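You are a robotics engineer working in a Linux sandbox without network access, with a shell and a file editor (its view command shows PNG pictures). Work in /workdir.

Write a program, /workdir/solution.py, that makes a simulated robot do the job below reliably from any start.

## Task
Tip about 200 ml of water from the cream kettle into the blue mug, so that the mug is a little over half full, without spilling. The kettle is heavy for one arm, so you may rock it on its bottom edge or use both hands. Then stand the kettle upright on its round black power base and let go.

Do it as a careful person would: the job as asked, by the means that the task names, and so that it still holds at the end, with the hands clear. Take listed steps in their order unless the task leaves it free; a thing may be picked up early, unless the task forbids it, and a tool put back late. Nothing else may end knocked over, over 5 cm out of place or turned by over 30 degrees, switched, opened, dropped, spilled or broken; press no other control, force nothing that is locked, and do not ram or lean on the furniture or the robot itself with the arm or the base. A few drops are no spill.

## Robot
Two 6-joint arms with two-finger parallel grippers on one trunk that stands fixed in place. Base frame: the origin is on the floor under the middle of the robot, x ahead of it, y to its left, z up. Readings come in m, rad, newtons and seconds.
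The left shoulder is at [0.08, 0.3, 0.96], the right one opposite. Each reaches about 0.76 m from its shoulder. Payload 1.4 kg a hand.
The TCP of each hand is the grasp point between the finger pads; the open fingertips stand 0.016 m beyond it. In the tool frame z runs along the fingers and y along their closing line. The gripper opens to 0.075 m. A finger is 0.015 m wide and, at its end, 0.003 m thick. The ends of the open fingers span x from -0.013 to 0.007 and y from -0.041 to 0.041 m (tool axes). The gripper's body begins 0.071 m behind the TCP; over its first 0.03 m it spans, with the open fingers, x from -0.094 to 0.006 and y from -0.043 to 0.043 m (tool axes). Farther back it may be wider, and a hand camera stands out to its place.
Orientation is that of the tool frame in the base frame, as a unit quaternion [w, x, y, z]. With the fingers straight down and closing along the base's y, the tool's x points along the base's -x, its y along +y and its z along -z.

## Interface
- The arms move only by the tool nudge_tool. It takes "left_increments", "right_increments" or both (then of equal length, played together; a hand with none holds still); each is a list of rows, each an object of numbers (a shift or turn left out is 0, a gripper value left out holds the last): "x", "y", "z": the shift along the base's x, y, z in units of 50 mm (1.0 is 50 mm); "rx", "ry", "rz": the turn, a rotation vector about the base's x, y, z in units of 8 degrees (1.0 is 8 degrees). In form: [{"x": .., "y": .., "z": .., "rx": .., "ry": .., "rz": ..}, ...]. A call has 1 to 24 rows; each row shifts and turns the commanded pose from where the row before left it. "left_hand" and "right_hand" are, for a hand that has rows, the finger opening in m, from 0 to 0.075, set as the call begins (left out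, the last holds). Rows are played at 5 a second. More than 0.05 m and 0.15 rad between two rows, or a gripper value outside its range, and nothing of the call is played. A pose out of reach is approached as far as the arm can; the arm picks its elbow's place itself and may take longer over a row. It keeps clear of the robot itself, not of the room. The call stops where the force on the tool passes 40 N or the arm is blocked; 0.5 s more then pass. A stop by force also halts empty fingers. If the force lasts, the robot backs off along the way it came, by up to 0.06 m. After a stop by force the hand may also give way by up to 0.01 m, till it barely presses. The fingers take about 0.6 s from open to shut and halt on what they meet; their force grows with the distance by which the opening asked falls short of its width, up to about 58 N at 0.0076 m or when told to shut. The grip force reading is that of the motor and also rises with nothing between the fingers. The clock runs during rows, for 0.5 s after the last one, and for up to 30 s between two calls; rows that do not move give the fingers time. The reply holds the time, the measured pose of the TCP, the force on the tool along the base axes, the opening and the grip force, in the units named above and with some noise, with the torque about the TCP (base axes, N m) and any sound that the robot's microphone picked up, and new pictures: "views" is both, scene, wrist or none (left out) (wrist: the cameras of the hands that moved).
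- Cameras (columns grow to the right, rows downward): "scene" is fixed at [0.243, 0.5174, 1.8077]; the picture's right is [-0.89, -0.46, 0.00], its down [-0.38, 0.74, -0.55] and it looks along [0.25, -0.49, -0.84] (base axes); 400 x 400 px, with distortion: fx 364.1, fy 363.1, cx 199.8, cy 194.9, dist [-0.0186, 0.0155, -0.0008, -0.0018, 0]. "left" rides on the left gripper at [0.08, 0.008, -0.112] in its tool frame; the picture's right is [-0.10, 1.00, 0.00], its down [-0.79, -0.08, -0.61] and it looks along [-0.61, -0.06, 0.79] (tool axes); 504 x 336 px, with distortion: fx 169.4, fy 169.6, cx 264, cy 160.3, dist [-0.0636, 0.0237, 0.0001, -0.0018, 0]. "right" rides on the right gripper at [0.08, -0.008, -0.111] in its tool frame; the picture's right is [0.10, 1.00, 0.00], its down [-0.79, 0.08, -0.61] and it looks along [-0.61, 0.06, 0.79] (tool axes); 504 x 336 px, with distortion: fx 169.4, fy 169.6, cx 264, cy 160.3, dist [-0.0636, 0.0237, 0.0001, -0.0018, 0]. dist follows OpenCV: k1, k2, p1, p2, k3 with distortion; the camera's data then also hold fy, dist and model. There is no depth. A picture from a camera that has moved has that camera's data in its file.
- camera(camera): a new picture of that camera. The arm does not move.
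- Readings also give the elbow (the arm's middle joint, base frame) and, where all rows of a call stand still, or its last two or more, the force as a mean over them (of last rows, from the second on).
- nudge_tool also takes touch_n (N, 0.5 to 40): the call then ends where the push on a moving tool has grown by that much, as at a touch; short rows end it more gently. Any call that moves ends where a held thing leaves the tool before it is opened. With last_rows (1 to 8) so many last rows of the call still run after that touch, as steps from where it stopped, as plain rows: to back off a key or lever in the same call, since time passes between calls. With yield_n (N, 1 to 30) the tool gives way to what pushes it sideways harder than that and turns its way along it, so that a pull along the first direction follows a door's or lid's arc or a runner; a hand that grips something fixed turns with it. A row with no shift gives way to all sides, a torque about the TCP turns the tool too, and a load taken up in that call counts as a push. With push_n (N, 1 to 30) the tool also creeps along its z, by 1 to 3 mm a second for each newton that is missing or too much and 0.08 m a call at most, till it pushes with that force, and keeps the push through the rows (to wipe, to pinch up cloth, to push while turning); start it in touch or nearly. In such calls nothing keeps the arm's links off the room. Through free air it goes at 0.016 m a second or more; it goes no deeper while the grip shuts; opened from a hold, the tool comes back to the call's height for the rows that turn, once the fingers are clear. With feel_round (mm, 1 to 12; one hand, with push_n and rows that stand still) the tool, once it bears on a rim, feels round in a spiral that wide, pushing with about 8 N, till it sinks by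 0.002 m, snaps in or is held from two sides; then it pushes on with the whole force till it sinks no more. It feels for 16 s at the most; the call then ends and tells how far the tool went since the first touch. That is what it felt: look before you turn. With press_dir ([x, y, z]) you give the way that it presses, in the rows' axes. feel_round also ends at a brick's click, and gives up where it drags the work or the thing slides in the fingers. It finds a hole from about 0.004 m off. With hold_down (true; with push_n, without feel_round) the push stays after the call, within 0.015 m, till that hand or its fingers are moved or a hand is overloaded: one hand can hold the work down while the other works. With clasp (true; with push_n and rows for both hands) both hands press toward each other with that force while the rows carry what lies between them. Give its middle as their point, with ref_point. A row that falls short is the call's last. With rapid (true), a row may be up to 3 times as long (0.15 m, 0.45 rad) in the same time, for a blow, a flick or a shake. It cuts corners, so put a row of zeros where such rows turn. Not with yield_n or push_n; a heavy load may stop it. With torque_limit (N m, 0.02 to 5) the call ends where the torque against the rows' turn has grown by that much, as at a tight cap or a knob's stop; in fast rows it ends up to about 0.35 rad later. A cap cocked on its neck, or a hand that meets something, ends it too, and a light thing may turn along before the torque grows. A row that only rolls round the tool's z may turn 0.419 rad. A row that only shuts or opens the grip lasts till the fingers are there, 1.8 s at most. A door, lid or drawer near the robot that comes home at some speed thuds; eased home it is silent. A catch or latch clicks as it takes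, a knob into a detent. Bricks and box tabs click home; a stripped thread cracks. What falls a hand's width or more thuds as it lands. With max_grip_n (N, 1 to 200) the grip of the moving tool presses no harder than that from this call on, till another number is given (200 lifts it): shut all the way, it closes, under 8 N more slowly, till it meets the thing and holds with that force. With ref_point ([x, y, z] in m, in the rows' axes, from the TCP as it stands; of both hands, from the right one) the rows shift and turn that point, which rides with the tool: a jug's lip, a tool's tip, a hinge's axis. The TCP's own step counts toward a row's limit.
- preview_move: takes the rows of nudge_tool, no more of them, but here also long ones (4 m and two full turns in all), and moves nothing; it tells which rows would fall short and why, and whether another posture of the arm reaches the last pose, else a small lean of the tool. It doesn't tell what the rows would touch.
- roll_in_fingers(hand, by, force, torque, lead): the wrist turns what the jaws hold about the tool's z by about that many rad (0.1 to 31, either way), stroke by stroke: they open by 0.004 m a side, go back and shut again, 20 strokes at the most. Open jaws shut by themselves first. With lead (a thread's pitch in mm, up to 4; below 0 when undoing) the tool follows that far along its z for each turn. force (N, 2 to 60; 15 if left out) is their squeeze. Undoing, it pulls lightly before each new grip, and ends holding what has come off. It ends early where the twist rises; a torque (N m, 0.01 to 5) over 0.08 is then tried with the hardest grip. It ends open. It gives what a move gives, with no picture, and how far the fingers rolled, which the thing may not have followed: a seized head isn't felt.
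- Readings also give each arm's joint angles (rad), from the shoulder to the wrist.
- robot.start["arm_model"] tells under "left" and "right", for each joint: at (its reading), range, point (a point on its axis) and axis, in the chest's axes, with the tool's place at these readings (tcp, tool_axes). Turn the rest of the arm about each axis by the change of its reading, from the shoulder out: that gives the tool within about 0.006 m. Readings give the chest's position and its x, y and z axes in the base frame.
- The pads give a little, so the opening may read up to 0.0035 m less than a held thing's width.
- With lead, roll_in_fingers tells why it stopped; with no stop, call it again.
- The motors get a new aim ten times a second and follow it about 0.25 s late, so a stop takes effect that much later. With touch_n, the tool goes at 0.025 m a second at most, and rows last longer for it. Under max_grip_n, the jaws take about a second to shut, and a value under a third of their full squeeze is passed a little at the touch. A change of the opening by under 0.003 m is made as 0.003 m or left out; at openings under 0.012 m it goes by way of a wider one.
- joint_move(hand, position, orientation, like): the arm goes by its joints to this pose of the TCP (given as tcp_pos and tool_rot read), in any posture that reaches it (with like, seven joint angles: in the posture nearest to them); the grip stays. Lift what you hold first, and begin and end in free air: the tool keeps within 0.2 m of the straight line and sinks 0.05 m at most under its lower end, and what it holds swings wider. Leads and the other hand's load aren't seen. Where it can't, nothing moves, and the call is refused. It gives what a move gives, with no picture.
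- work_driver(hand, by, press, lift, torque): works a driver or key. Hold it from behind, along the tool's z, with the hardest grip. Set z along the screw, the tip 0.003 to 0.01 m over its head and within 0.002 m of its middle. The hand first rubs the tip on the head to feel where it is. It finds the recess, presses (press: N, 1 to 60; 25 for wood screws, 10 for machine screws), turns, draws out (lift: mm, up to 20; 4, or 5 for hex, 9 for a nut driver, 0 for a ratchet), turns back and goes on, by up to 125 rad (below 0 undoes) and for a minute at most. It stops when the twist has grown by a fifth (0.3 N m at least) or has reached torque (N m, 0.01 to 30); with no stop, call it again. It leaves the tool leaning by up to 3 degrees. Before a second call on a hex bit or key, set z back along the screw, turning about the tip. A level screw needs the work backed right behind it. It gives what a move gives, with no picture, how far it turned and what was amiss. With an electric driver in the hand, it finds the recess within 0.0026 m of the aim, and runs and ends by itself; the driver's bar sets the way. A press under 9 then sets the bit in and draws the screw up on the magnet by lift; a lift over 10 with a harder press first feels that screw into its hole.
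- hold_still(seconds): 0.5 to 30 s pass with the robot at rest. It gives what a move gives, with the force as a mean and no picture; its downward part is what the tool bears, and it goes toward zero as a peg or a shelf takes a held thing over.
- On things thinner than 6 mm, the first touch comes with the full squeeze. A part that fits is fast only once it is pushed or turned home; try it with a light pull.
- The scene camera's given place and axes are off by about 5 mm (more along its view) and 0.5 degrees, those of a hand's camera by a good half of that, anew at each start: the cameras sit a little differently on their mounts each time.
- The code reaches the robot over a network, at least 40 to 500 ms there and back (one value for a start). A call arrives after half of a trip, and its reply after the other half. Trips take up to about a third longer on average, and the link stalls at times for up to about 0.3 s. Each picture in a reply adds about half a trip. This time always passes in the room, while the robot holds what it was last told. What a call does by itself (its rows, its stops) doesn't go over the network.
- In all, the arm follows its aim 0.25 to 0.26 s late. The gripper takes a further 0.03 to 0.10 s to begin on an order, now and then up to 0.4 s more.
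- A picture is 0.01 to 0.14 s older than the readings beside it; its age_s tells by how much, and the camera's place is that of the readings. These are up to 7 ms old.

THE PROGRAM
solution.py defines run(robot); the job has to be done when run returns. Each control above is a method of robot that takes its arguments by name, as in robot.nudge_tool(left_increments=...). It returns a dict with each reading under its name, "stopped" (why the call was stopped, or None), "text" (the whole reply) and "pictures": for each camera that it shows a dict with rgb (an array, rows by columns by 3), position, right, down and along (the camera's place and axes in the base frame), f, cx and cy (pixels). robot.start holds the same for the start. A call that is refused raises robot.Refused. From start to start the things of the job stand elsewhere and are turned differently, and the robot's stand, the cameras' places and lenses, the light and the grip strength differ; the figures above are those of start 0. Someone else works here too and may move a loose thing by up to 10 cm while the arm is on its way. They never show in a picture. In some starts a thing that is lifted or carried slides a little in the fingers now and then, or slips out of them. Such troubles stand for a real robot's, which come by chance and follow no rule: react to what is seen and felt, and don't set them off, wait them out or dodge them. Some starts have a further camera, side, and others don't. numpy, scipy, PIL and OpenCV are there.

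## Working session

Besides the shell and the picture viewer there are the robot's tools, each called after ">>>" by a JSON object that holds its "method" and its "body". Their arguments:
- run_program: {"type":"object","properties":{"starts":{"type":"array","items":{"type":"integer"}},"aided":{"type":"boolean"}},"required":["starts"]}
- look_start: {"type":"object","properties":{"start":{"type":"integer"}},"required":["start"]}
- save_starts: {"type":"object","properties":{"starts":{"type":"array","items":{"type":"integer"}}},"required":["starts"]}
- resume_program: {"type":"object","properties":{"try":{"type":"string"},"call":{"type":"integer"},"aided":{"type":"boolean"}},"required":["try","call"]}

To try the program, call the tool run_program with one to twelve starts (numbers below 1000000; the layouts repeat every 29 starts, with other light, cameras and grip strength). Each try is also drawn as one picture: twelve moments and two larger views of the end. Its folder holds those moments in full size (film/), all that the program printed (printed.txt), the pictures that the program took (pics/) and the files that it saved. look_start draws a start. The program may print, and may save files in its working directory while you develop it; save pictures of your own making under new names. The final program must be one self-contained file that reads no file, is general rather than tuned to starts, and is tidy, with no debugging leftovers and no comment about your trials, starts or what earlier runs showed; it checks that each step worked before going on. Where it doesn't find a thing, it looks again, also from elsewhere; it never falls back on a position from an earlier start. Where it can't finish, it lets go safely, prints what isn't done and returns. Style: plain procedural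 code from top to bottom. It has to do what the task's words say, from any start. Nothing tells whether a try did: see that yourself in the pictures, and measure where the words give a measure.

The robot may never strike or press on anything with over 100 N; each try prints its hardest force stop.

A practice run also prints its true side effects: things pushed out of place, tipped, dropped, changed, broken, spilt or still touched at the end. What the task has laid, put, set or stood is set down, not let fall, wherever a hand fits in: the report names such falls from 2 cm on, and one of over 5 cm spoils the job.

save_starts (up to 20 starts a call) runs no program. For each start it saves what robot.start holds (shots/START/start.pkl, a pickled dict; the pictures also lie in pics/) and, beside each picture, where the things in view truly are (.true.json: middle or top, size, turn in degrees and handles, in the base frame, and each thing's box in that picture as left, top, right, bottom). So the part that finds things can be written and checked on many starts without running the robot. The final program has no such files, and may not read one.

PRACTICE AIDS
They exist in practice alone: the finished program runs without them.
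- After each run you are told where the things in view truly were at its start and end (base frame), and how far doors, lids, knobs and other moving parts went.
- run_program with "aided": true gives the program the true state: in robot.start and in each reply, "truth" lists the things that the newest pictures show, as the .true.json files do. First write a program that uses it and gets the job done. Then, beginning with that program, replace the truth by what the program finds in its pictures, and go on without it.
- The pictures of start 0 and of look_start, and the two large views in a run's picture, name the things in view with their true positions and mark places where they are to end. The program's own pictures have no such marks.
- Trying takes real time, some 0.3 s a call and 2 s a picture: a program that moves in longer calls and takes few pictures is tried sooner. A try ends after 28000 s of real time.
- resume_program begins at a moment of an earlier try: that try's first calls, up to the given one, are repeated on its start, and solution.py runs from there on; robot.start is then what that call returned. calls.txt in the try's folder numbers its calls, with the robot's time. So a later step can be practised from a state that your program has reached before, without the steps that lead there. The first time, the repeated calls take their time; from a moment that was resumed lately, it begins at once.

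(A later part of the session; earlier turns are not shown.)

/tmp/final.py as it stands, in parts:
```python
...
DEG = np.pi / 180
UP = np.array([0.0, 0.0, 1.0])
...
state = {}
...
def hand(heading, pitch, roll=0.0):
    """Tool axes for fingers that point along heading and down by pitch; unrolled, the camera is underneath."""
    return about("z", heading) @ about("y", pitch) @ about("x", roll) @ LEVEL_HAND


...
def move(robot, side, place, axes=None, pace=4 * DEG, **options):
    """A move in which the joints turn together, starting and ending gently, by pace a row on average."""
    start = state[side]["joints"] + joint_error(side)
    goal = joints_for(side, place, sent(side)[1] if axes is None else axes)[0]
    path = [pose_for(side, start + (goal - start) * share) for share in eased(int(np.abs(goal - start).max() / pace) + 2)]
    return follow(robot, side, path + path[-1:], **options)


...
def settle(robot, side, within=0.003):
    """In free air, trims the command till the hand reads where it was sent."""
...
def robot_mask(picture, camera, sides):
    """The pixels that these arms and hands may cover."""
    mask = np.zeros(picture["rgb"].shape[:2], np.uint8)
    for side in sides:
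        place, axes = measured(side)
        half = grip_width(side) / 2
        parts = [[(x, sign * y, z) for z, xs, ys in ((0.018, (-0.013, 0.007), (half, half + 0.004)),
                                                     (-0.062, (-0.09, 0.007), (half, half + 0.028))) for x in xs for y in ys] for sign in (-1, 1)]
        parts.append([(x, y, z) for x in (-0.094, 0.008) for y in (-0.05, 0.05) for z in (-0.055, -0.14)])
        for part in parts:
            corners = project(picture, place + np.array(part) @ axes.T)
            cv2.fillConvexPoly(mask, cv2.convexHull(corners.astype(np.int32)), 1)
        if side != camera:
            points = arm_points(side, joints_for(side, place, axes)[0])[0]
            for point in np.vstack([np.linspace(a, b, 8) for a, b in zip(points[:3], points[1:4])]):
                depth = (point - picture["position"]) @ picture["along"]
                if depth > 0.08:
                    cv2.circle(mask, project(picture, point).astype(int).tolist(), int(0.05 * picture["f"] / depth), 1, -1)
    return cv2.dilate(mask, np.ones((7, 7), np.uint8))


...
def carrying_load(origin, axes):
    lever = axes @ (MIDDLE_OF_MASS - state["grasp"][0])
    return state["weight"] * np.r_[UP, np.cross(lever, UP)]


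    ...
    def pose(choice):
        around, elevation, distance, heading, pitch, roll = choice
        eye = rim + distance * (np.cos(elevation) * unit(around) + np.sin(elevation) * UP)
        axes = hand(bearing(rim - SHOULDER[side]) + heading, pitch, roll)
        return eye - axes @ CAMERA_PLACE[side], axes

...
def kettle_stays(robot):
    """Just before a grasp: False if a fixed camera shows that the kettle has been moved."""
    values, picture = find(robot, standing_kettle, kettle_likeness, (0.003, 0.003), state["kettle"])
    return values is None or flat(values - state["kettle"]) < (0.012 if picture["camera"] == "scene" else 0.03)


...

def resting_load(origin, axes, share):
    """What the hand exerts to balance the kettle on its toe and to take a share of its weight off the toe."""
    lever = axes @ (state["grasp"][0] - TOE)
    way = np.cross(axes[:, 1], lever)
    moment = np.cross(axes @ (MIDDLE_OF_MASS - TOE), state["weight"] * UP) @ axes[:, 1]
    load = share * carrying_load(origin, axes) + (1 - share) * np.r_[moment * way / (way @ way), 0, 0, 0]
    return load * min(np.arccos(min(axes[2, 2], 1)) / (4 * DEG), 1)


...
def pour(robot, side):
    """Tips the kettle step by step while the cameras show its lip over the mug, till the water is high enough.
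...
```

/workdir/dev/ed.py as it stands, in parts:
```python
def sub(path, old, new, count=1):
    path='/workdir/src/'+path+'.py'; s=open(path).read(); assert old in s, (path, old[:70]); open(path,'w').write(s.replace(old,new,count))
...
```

```bash
cd /workdir && sed -n 1010,1420p /tmp/x.py
```

```text
    lever = axes @ (state["grasp"][0] - TOE)
    way = np.cross(axes[:, 1], lever)
    moment = np.cross(axes @ (MIDDLE_OF_MASS - TOE), state["weight"] * UP) @ axes[:, 1]
    load = share * carrying_load(origin, axes) + (1 - share) * np.r_[moment * way / (way @ way), 0, 0, 0]
    return load * min(np.arccos(min(axes[2, 2], 1)) / (4 * DEG), 1)


def in_air(origin, axes):
    toe = origin + axes @ TOE
    return toe[2] > FOOT + 0.035 or flat(toe[:2] - state["base"]) > 0.14


def take_up_load(robot, side):
    """A stop drops the command to where the arm was, so it sags. Holds the kettle where it has got to."""
    pose = held_kettle(side)
    step(robot, side, hand_on(*pose), resting_load(*pose, 1.0 if in_air(*pose) else 0.0))


def carry(robot, side, poses, shares):
    """Takes the held kettle through poses, bearing these shares of its weight. False if it was lost or stopped far from the last."""
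    loads = [resting_load(*pose, share) for pose, share in zip(poses, shares)]
    if not follow(robot, side, [hand_on(*pose) for pose in poses], loads=loads) and holds_handle(side):
        take_up_load(robot, side)
    return holds_handle(side) and np.linalg.norm(actual(side)[0] - hand_on(*poses[-1])[0]) < 0.06


def flight(side, resting):
    """Poses from the kettle on its toe into the air: first the shoulder draws it up, then the wrist turns across."""
    low = joints_for(side, *hand_on(*on_toe(resting)))[0]
    swing, shoulder, elbow = low[0] + 8 * DEG, 0.0, min(low[2], 75 * DEG)
    axes = hand_on(UP, kettle_axes(swing + 14 * DEG, 35 * DEG))[1]
    high = joints_for(side, SHOULDER[side] + 0.4 * unit(swing) + axes @ WRIST_TO_TCP, axes)[0]
    high[1:4] = shoulder, elbow, high[1:4].sum() - shoulder - elbow
    return [kettle_in(*pose_for(side, low + (high - low) * share ** np.array([2, 1, 1, 1, 2, 2]))) for share in np.r_[0, 0, eased(21)[:19]]]


def swing_kettle(robot, side, goal):
    """Carries the kettle through the air, in short steps, to these values of lip and angles. False if it was lost or stopped."""
    start = lip_values(*held_kettle(side, sent))
    way = np.r_[goal[:3] - start[:3], wrap(goal[3:] - start[3:])]
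    count = int(max(np.linalg.norm(way[:3]) / 0.03, np.abs(way[3:]).max() / (5.1 * DEG))) + 1
    for share in np.arange(1, count + 1) / count:
        pose = lip_pose(start + way * share)
        if not holds_handle(side):
            break
        if not step(robot, side, hand_on(*pose), carrying_load(*pose)) and holds_handle(side):
            take_up_load(robot, side)
            return False
    return holds_handle(side)


def on_toe(values):
    """The kettle's origin and axes for the x and y of its toe on the base, its spout bearing and its tilt."""
    return kettle_with(TOE, np.r_[values[:2], FOOT], *values[2:])


def toe_values(ahead, spout, tilt):
    """The toe so far ahead of the base's middle."""
    return np.r_[state["base"] + ahead * unit(spout)[:2], spout, tilt]


def toe_now(side):
    origin, axes = held_kettle(side, sent)
    return np.r_[(origin + axes @ TOE)[:2], lip_values(origin, axes)[3:5]]


def rock(robot, side, values, upward):
    """Tips the standing kettle onto its toe, or lets it down from there."""
    shares = np.r_[eased(12), 1] if upward else np.r_[1 - eased(10), 0, 0]
    return carry(robot, side, [on_toe(values * [1, 1, 1, share]) for share in shares], RESTING * shares)


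def walk(robot, side, start, goal, shares, rows=16):
    """Slides the toe across the base. The hand bears these shares of the weight before, meanwhile and after."""
    poses = [on_toe(start + (goal - start) * share) for share in np.r_[0, 0, eased(rows), 1, 1, 1, 1]]
    return carry(robot, side, poses, np.interp(np.arange(rows + 6), [-1, 2, rows + 2, rows + 4], np.array(shares)[[0, 1, 1, 2]]))


def over_base(side, ahead):
    """Where the kettle takes off and lands: tipped well forward, its handle turned toward the shoulder."""
    return toe_values(ahead, handy_spout(side) - 23 * DEG, 22 * DEG)


def lift_kettle(robot, side, choosy):
    """Rocks the kettle onto its toe, draws it back across the base till the shoulder can bear it, and lifts it.

    If choosy, it goes no further once the handle has slid in the fingers."""
    origin, axes = kettle_pose()
    rocked, drawn = np.r_[(origin + axes @ TOE)[:2], state["kettle"][2], 9 * DEG], over_base(side, -0.05)
    if not rock(robot, side, rocked, True) or (not see_grasp(robot, side) and choosy):
        return False
    if not walk(robot, side, rocked, drawn, (RESTING, 0.55, POISED)):
        return False
    if not see_grasp(robot, side) and (choosy or not walk(robot, side, toe_now(side), drawn, (POISED, 0.55, POISED), 6)):
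        return False
    poses = flight(side, drawn)
    carry(robot, side, poses, np.interp(np.arange(len(poses)), [-1, 2], [POISED, 1]))
    return holds_handle(side) and in_air(*held_kettle(side))


def sight_base(robot):
    values, picture = find(robot, bare_base, base_likeness, near=state["base"])
    if values is not None:
        values = fit([picture], bare_base, values[:2], [0.01, 0.01], 4, 1, learn=False)
    if values is not None:
        state["base"] = values
    return values is not None


def way_down(side):
    """The flight that ends with the toe on the middle of the base, or as much short of it as the arm's reach needs."""
    spare = spare_reach(side, *hand_on(*on_toe(over_base(side, 0.0))))
    return flight(side, over_base(side, np.clip(1.2 * (spare - 0.022), -0.035, 0)))[::-1]


def land_kettle(robot, side):
    """Finds the base again and brings the kettle down on it, toe first."""
    see_grasp(robot, side)
    sight_base(robot)
    for _ in range(3):
        base, poses = state["base"], way_down(side)
        swing_kettle(robot, side, lip_values(*poses[0]))
        if not sight_base(robot) or flat(state["base"] - base) < 0.008:
            break
    if holds_handle(side):
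        carry(robot, side, poses, np.interp(np.arange(len(poses)), [14, 18, 20], [1, 0.85, POISED]))


def seat_miss(robot, guess):
    """How far the kettle's foot is from the middle of its base and how much it leans; None if no camera shows it."""
    for camera in state["fixed"]:
        values = fit([look(robot, camera)], resting_kettle, np.r_[guess, 0, 0, state["base"]],
                     [0.012, 0.012, 4 * DEG, 2 * DEG, 2 * DEG, 0.008, 0.008], 12, 6, learn=False)
        if values is not None:
            state["kettle"], state["base"] = np.r_[values[:3], values[5:] - values[:2]], values[5:]
            return values[:2] - values[5:], flat(values[3:5])
    return None


def seat_kettle(robot, side):
    """Slides the toe to the base's far rim and lets the kettle down; shifts it till it stands in the middle."""
    start, seat = toe_now(side), toe_values(TOE[0], handy_spout(side), 10 * DEG)
    if start[3] < 3 * DEG:
        start[3] = seat[3]
        rock(robot, side, start, True)
    walk(robot, side, start, seat, (POISED, 0.85, RESTING))
    for tries_left in range(4, -1, -1):
        rock(robot, side, seat, False)
        seen = seat_miss(robot, np.r_[held_kettle(side)[0][:2], seat[2]])
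        if seen is None or (flat(seen[0]) < 0.0068 and seen[1] < 4 * DEG) or not tries_left or not holds_handle(side):
            break
        see_grasp(robot, side)
        start, seat = seat, seat - np.r_[1.3 * seen[0], 0, 0]
        rock(robot, side, start, True)
        walk(robot, side, start, seat, (RESTING, 0.9, RESTING), 6)


def kettle_seated(robot):
    seen = seat_miss(robot, state["kettle"][:3])
    return seen is not None and flat(seen[0]) < 0.009 and seen[1] < 1.8 * DEG


# The height of 200 ml of water above the bench, what a degree more of tilt adds to it, and the water's weight per m of it.
FULL_LEVEL, LEVEL_PER_DEGREE, WEIGHT_PER_LEVEL = 0.06, 0.0068, 34.0
HEIGHTS = np.arange(0.01, 0.09, 0.0005)


def plan_pour(side, mug):
    state["mug"], state["spout"], state["dry_wall"] = mug, pouring_way(side, mug), None
    state["watch"] = watching_pose(OTHER[side], mug, state["spout"])


def sight_mug(robot, side, spread):
    """Takes the free hand to where it can watch the pour and finds the mug anew, give or take spread. False if it isn't there."""
    move(robot, side, *state["watch"], opening=0.0)
    settle(robot, side, 0.005)
    pictures, known = [look(robot, camera) for camera in state["fixed"] + [side]], (state["errors"], state["doubt"])
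    from_above = search(pictures[0], standing_mug, mug_likeness, near=state["mug"])
    guess = state["mug"] if from_above is None else np.r_[from_above[:2], state["mug"][2]]
    values = fit(pictures, standing_mug, guess, [spread, spread, 0.1], 16 if joint_error(side).any() else 44, 8)
    if values is None or flat(values - state["mug"]) > 0.025:
        state["errors"], state["doubt"] = known
        return False
    state["mug"] = values
    return True


def prepare_pour(robot, side):
    """With both hands free: finds the mug, plans the pour, and lets the watching hand learn its place beside the mug."""
    watcher, found = OTHER[side], False
    for _ in range(3):
        mug = find_anywhere(robot, standing_mug, mug_likeness)
        if mug is not None:
            plan_pour(side, mug)
            found = sight_mug(robot, watcher, 0.008) and sight_mug(robot, watcher, 0.008)
        park(robot, watcher)
        if found:
            break
    return found


def inner_wall(picture):
    """The mug's far inner wall unrolled, as the log of its colours, a row for each height; NaN where it is hidden."""
    camera, foot = true_camera(picture, state["errors"]), np.r_[state["mug"][:2], BENCH]
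    eye = camera["position"] - foot
    points = ring(0.035, 0, 90)[25:66] @ about("z", bearing(-eye)).T + HEIGHTS[:, None, None] * UP
    at_rim = points + (eye - points) * (MUG_HEIGHT - points[..., 2:]) / (eye[2] - points[..., 2:])
    colours = sample(cv2.GaussianBlur(picture["rgb"].astype(np.float32), (0, 0), 0.6), project(camera, foot + points))
    return np.where(np.linalg.norm(at_rim[..., :2], axis=2, keepdims=True) < 0.033, np.log(colours + 10), np.nan)


def line_scores(strength, slants):
    """For each row, the best median of strength (NaN where hidden) along the straight lines across that slant by so many rows."""
    shifts = np.round(slants[:, None] * np.linspace(-1, 1, strength.shape[1])).astype(int)
    rows = np.clip(np.arange(len(strength))[:, None, None] + shifts, 0, len(strength) - 1)
    lines = np.ma.masked_invalid(strength)[rows, np.arange(strength.shape[1])]
    return (np.ma.median(lines, 2) * (lines.count(2) > 12)).filled(0).max(1)


def stream_shows(change):
    """Whether a thin, light streak has appeared in front of the wall."""
    light = (change.mean(2) + change[..., 2] - change[..., 0])[(HEIGHTS > 0.04) & (HEIGHTS < 0.08)].T
    ridge = np.minimum(light[3:-3] - light[:-6], light[3:-3] - light[6:])
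    streak = line_scores(np.pad(np.nan_to_num(ridge), ((1, 1), (0, 0))), np.arange(-10, 11)).max()
    return streak > 0.06 + state["grain"]


def water_line(change, low, high, margin=0.0):
    """The height between low and high under which the wall has turned bluer, and lighter or darker, in a step that stands
    out from the picture's grain. None if there is none."""
    steps = change[:-10] - change[10:]
    steps -= median_filter(np.nan_to_num(steps), (51, 1, 1))
    strength = cv2.blur(np.nan_to_num(2.5 * (steps[..., 2] - steps[..., 0]) + np.abs(steps.mean(2))), (3, 3)) + 0 * steps[..., 0]
    heights = HEIGHTS[5:-5]
    scores = line_scores(strength, np.arange(-8, 9, 2)) * (low < heights) * (heights < high)
    return heights[np.argmax(scores)] if scores.max() > 0.04 + 4.5 * state["grain"] + margin else None


def wall_change(picture):
    """Finds the mug in the watching hand's picture. Gives how its inner wall differs from before the pour; None if it isn't there."""
    mug = fit([picture], standing_mug, state["mug"], [0.003, 0.003, 0.05], 4, 1, learn=False)
    if mug is None:
        return None
    state["mug"] = mug
    wall = inner_wall(picture)
    if state["dry_wall"] is None:
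        state["dry_wall"] = wall
    return wall - state["dry_wall"]


def note_level(change, rise):
    """Notes the water's level during the pour. Once water runs, where the level doesn't show it has risen as expected."""
    flowing, wet = stream_shows(change), state["level"] > 0
    if wet:
        expected = state["level"] + rise
        line = water_line(change, state["level"] - 0.008, max(expected, 0.025) + 0.018)
    else:
        expected, shade = 0.012 * flowing, change.mean(2)[HEIGHTS < 0.06]
        grain = np.nanmedian(np.abs(shade[:, 2:-2] - (shade[:, :-4] + shade[:, 4:]) / 2))
        if 0 < grain < state["grain"]:
            state["grain"] = grain
        line = water_line(change, 0, 0.045, 0.0 if flowing else 0.05) if state["steepest"] > 59 * DEG else None
    state["level"], state["level_seen"] = expected if line is None else line, line is not None
    state["flowed"] |= flowing or (wet and line is not None)
    if not state["level"]:
        state["dry_wall"] = np.where(np.isnan(change), state["dry_wall"], state["dry_wall"] + change / 2)


def check_level(robot, side):
    """Reads the level of the calm water. The mug counts as empty if neither that nor a stream has shown."""
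    pictures = [look(robot, OTHER[side]) for _ in range(3)]
    changes = [change for change in map(wall_change, pictures) if change is not None]
    if changes:
        line = water_line(np.mean(changes, 0), 0, 0.08)
        state["level"], state["level_seen"] = state["level"] * state["flowed"] if line is None else line, line is not None


def next_tilt(tilt, lacking):
    """The step in tilt: long while nothing can run out, shorter as the mug fills."""
    if tilt < max(58 * DEG, state["steepest"] - 8 * DEG):
        return 5 * DEG
    return 2 * DEG if not state["level"] else np.clip(0.8 * lacking / LEVEL_PER_DEGREE, 0.5, 1.3) * DEG


def pour(robot, side):
    """Tips the kettle step by step while the cameras show its lip over the mug, till the water is high enough.

    Half of what a step lets out is still to come when its picture is taken."""
    watcher, tilt, higher, misses, to_come = OTHER[side], 50 * DEG, 0.025, 0, 0.0
    offset, bias = np.zeros(6), np.zeros(6)
    for _ in range(45):
        wanted = pouring_values(state["mug"], state["spout"], tilt, higher)
        if tilt > (89 if state["level"] else 81) * DEG or not swing_kettle(robot, side, wanted + offset):
            break
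        rise = LEVEL_PER_DEGREE * max(tilt - state["steepest"], 0) / DEG if state["level"] else 0.0
        picture, state["steepest"] = look(robot, watcher), max(state["steepest"], tilt)
        change = wall_change(picture)
        if change is None:
            break
        note_level(change, to_come + rise / 2)
        to_come = rise / 2
        lacking = FULL_LEVEL - state["level"] - to_come
        if lacking < 0.003:
            break
        held = lip_values(*held_kettle(side))
        pictures = [picture] + [look(robot, camera) for camera in state["fixed"][::-1]]
        seen = fit(pictures, tipped_kettle, held + bias, np.repeat([0.01, 3 * DEG], 3), 12, 3, learn=False)
        if seen is None:
            seen = fit(pictures[:1], tipped_kettle, held + bias, np.repeat([0.02, 7 * DEG], 3), 24, 12, learn=False)
        misses = misses + 1 if seen is None else 0
        if misses > 1:
            break
        if seen is not None:
            bias = seen - held
            miss, dry = wanted - seen, tilt < 62 * DEG
            if dry or np.linalg.norm(miss[:3]) > 0.006:
                offset += 0.6 * miss * [1, 1, 1, 0, dry, dry]
            higher, tilt = 0.0, tilt + next_tilt(tilt, lacking) * (flat(miss) < 0.01 or tilt < 55 * DEG)
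    state["level"] += to_come
    swing_kettle(robot, side, pouring_values(state["mug"], state["spout"], min(tilt, 60 * DEG)) + offset)
    swing_kettle(robot, side, waiting_values())
    check_level(robot, side)
    state["weight"] = WEIGHT - WEIGHT_PER_LEVEL * state["level"]


def mug_filled():
    return state["level"] > FULL_LEVEL - 0.0065


def waiting_values():
    return pouring_values(state["mug"], state["spout"], 45 * DEG, 0.06)


def follow_mug(robot, side):
    """With the kettle in hand: looks for the mug from where the watching hand is, then with that hand and the kettle out of the way."""
    mug = search(look(robot, OTHER[side]), standing_mug, mug_likeness, near=state["mug"])
    park(robot, OTHER[side])
    for aside in (waiting_values(), lip_values(*way_down(side)[0])):
        if mug is None and swing_kettle(robot, side, aside):
            mug = find(robot, standing_mug, mug_likeness)[0]
    if mug is not None and flat(mug - state["mug"]) > 0.015:
        plan_pour(side, mug)
    return mug is not None


def fill_mug(robot, side):
    """Carries the kettle to the mug and pours, following the mug if it has been moved."""
    for _ in range(4):
        if not swing_kettle(robot, side, waiting_values()):
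            break
        if not see_grasp(robot, side):
            plan_pour(side, state["mug"])
            swing_kettle(robot, side, waiting_values())
        if sight_mug(robot, OTHER[side], 0.03):
            pour(robot, side)
        if mug_filled() or not follow_mug(robot, side):
            break
    park(robot, OTHER[side])


def get_ready(robot):
    """Sets up what is known at the start, folds both arms away and finds the kettle."""
    state.clear()
    state.update(reply=robot.start, fixed=[camera for camera in ("scene", "side") if camera == "scene" or camera in robot.start["pictures"]],
                 errors=np.zeros(48), doubt=np.diag(np.r_[HAND_DOUBT, HAND_DOUBT, FIXED_DOUBT, FIXED_DOUBT] ** 2),
                 grasp=(GRIP, HAND_ON_BAR), weight=WEIGHT, level=0.0, level_seen=False, flowed=False, grain=0.05, steepest=0.0)
    for side in SHOULDER:
        state[side] = {"way": np.zeros(6)}
        restart_from_here(side)
    for side in SHOULDER:
        step(robot, side, sent(side))
        park(robot, side)
        see_fingers(robot, side)
    state["kettle"] = find_anywhere(robot, standing_kettle, kettle_likeness, (0.003, 0.003))
    return state["kettle"] is not None


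def run(robot):
    if not get_ready(robot):
        print("Not done: the kettle wasn't found, so nothing was poured.")
        return
    state["base"] = state["kettle"][:2]
    side = state["carrier"] = carrying_side()
    seated = True
    for tries_left in range(6, -1, -1):
        if abs(wanted_turn()) > 20 * DEG and not turn_kettle(robot):
            break
        state["grasp"] = GRIP, HAND_ON_BAR
        if ("watch" not in state and not prepare_pour(robot, side)) or not face_kettle(robot, side):
            break
        if abs(wanted_turn()) > 25 * DEG or not take_handle(robot, side, [0.006, 0.008, 0.012]):
            continue
        if not mug_filled() and lift_kettle(robot, side, choosy=tries_left > 2):
            fill_mug(robot, side)
            land_kettle(robot, side)
        if holds_handle(side):
            seat_kettle(robot, side)
        leave_handle(robot, side)
        park(robot, side)
        seated = kettle_seated(robot)
        if mug_filled() and seated:
            print(f"Done: the kettle is on its base, and the water is {'seen' if state['level_seen'] else 'reckoned'} "
                  f"to stand {state['level'] * 1000:.0f} mm high in the mug.")
            return
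    park(robot, side)
    if not mug_filled():
        print("Not done: the mug hasn't got its 200 ml of water.")
    if not seated:
        print("Not done: the kettle wasn't seen to stand squarely on its base.")
```

```bash
cd /workdir && cp -r src src_c13 && cat dev/ed.py && cat dev/mk.sh && grep -n "carrying_load" src/*.py | cut -c1-190 && awk 'length>140 {print FILENAME": "FNR": "$0}' /tmp/x.py && head -5 src/10_arm.py
```

```text
def sub(path, old, new, count=1):
    path='/workdir/src/'+path+'.py'; s=open(path).read(); assert old in s, (path, old[:70]); open(path,'w').write(s.replace(old,new,count))
def between(path, start, end, new):
    path='/workdir/src/'+path+'.py'; s=open(path).read(); a=s.index(start); b=s.index(end,a) if end else len(s); open(path,'w').write(s[:a]+new+s[b:])
#!/bin/sh
# mk.sh NAME [RUN CALL [KEY]]
cd /workdir; cat $(ls src/[1-8]*.py) src/dbg.py dev/$1.py > solution.py
[ -n "$2" ] && python -c "
import pickle;print('\\nRESUMED =',repr(($3,pickle.load(open('runs/$2/states.pkl','rb'))[${4:-$3}])))" >> solution.py
python -c "import ast;ast.parse(open('solution.py').read())"
src/30_plan.py:43:def carrying_load(origin, axes):
src/30_plan.py:97:        worst = max(worst, np.linalg.norm(sag(side, kettle, carrying_load(*kettle))) + 0.15 * max(abs(joints[4]) - 66 * DEG, 0)
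src/50_carry.py:8:    load = share * carrying_load(origin, axes) + (1 - share) * np.r_[moment * way / (way @ way), 0, 0, 0]
src/50_carry.py:50:        if not step(robot, side, hand_on(*pose), carrying_load(*pose)) and holds_handle(side):
/tmp/x.py: 201:         reply = robot.joint_move(hand=side, position=place.tolist(), orientation=Rotation.from_matrix(axes).as_quat()[[3, 0, 1, 2]].tolist(),
/tmp/x.py: 379:                                                      (-0.062, (-0.09, 0.007), (half, half + 0.028))) for x in xs for y in ys] for sign in (-1, 1)]
/tmp/x.py: 539:     points = np.stack(np.broadcast_arrays(places[:, :1, None] + radii * np.cos(toward), places[:, 1:, None] + radii * np.sin(toward), heights), -1)
/tmp/x.py: 988:     if (move(robot, side, place - 0.075 * axes[:, 2] + 0.05 * UP, axes) and move(robot, side, place - 0.055 * axes[:, 2] + 0.005 * UP, pace=2 * DEG)
/tmp/x.py: 1373:     state.update(reply=robot.start, fixed=[camera for camera in ("scene", "side") if camera == "scene" or camera in robot.start["pictures"]],
import cv2
import numpy as np
from scipy.ndimage import median_filter
from scipy.optimize import differential_evolution
from scipy.spatial.transform import Rotation
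```

```bash
cd /workdir && cat > /tmp/edit.py <<'EOF'
exec(open('dev/ed.py').read())
sub('10_arm', 'import cv2\n', '''"""Tips 200 ml of water from the kettle into the mug, then stands the kettle on its power base.

The kettle is turned on its base till its handle suits one hand. That hand rocks it onto its bottom edge, draws it
near and lifts it. The other hand's camera watches the lip and the water's level during the pour. Things are found
by fitting their outlines in the pictures, which also teaches where the cameras and hands truly are.
"""
import cv2
''')
sub('30_plan', 'def carrying_load(origin, axes):', 'def carrying_load(axes):')
sub('30_plan', 'carrying_load(*kettle)', 'carrying_load(kettle[1])')
sub('50_carry', 'carrying_load(origin, axes)', 'carrying_load(axes)')
sub('50_carry', 'carrying_load(*pose)', 'carrying_load(pose[1])')
sub('50_carry', 'def resting_load(origin, axes, share):', 'def resting_load(axes, share):')
sub('50_carry', 'resting_load(*pose, 1.0 if', 'resting_load(pose[1], 1.0 if')
sub('50_carry', '[resting_load(*pose, share) for pose, share in zip(poses, shares)]', '[resting_load(axes, share) for (_, axes), share in zip(poses, shares)]')
sub('10_arm', '''        reply = robot.joint_move(hand=side, position=place.tolist(), orientation=Rotation.from_matrix(axes).as_quat()[[3, 0, 1, 2]].tolist(),
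                                 like=list(state["reply"][side + "_joint angles"]))''',
'''        reply = robot.joint_move(hand=side, position=place.tolist(), like=list(state["reply"][side + "_joint angles"]),
                                 orientation=Rotation.from_matrix(axes).as_quat()[[3, 0, 1, 2]].tolist())''')
sub('20_see', '''        parts = [[(x, sign * y, z) for z, xs, ys in ((0.018, (-0.013, 0.007), (half, half + 0.004)),
                                                     (-0.062, (-0.09, 0.007), (half, half + 0.028))) for x in xs for y in ys] for sign in (-1, 1)]''',
'''        sections = (0.018, (-0.013, 0.007), (half, half + 0.004)), (-0.062, (-0.09, 0.007), (half, half + 0.028))
        parts = [[(x, sign * y, z) for z, xs, ys in sections for x in xs for y in ys] for sign in (-1, 1)]''')
sub('20_see', '''    points = np.stack(np.broadcast_arrays(places[:, :1, None] + radii * np.cos(toward), places[:, 1:, None] + radii * np.sin(toward), heights), -1)
''', '''    x, y = places[:, :1, None] + radii * np.cos(toward), places[:, 1:, None] + radii * np.sin(toward)
    points = np.stack(np.broadcast_arrays(x, y, heights), -1)
''')
sub('40_take', '''    if (move(robot, side, place - 0.075 * axes[:, 2] + 0.05 * UP, axes) and move(robot, side, place - 0.055 * axes[:, 2] + 0.005 * UP, pace=2 * DEG)
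            and settle(robot, side) and kettle_stays(robot)):''',
'''    if (move(robot, side, place - 0.075 * axes[:, 2] + 0.05 * UP, axes)
            and move(robot, side, place - 0.055 * axes[:, 2] + 0.005 * UP, pace=2 * DEG) and settle(robot, side) and kettle_stays(robot)):''')
sub('70_run', '''    state.update(reply=robot.start, fixed=[camera for camera in ("scene", "side") if camera == "scene" or camera in robot.start["pictures"]],
''', '''    state.update(reply=robot.start, fixed=["scene", "side"] if "side" in robot.start["pictures"] else ["scene"],
''')
EOF
python /tmp/edit.py && grep -n "resting_load\|carrying_load" src/*.py dev/e*.py | cut -c1-170 | head -20; python dev/final.py && python -c "import ast;ast.parse(open('solution.py').read())" && grep -n -i "debug\|truth\|pickle\|open(" solution.py | head
```

```text
src/30_plan.py:43:def carrying_load(axes):
src/30_plan.py:97:        worst = max(worst, np.linalg.norm(sag(side, kettle, carrying_load(kettle[1]))) + 0.15 * max(abs(joints[4]) - 66 * DEG, 0)
src/50_carry.py:3:def resting_load(axes, share):
src/50_carry.py:8:    load = share * carrying_load(axes) + (1 - share) * np.r_[moment * way / (way @ way), 0, 0, 0]
src/50_carry.py:20:    step(robot, side, hand_on(*pose), resting_load(pose[1], 1.0 if in_air(*pose) else 0.0))
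src/50_carry.py:25:    loads = [resting_load(axes, share) for (_, axes), share in zip(poses, shares)]
src/50_carry.py:50:        if not step(robot, side, hand_on(*pose), carrying_load(pose[1])) and holds_handle(side):
dev/e21.py:2:    return follow(robot, side, [hand_on(*x) for x in poses], loads=loads or [carrying_load(*x) for x in poses])
dev/e21.py:16:        L.append(w * carrying_load(*P[-1]) + (1 - w) * L0)
dev/e22.py:2:    return follow(robot, side, [hand_on(*x) for x in poses], loads=loads or [carrying_load(*x) for x in poses])
dev/e43.py:15:    ok=step(robot,side,hand_on(*p),resting_load(*p,RESTING)); show(f"jm on toe {ok} {state['reply']['clock']-t0:.1f}")
dev/e51.py:25:            p=on_toe(drawn); step(robot, side, hand_on(*p), resting_load(*p, POISED)); show('again', k==1)
dev/e51.py:29:                p=poses[k]; step(robot, side, hand_on(*p), carrying_load(*p)); show(f'fl{k}', False)
dev/e52.py:19:            p=on_toe(rocked+[0,0,0,t*DEG]); step(robot, side, hand_on(*p), resting_load(*p, RESTING)); say('   ',t,f"{grip_width(side)*1000:.1f}")
unused top-level: []
mug_outline unused {'z'} unknown set()
see_fingers unused {'eye'} unknown set()
1426 lines; longest 140 ; over 140: 0
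```

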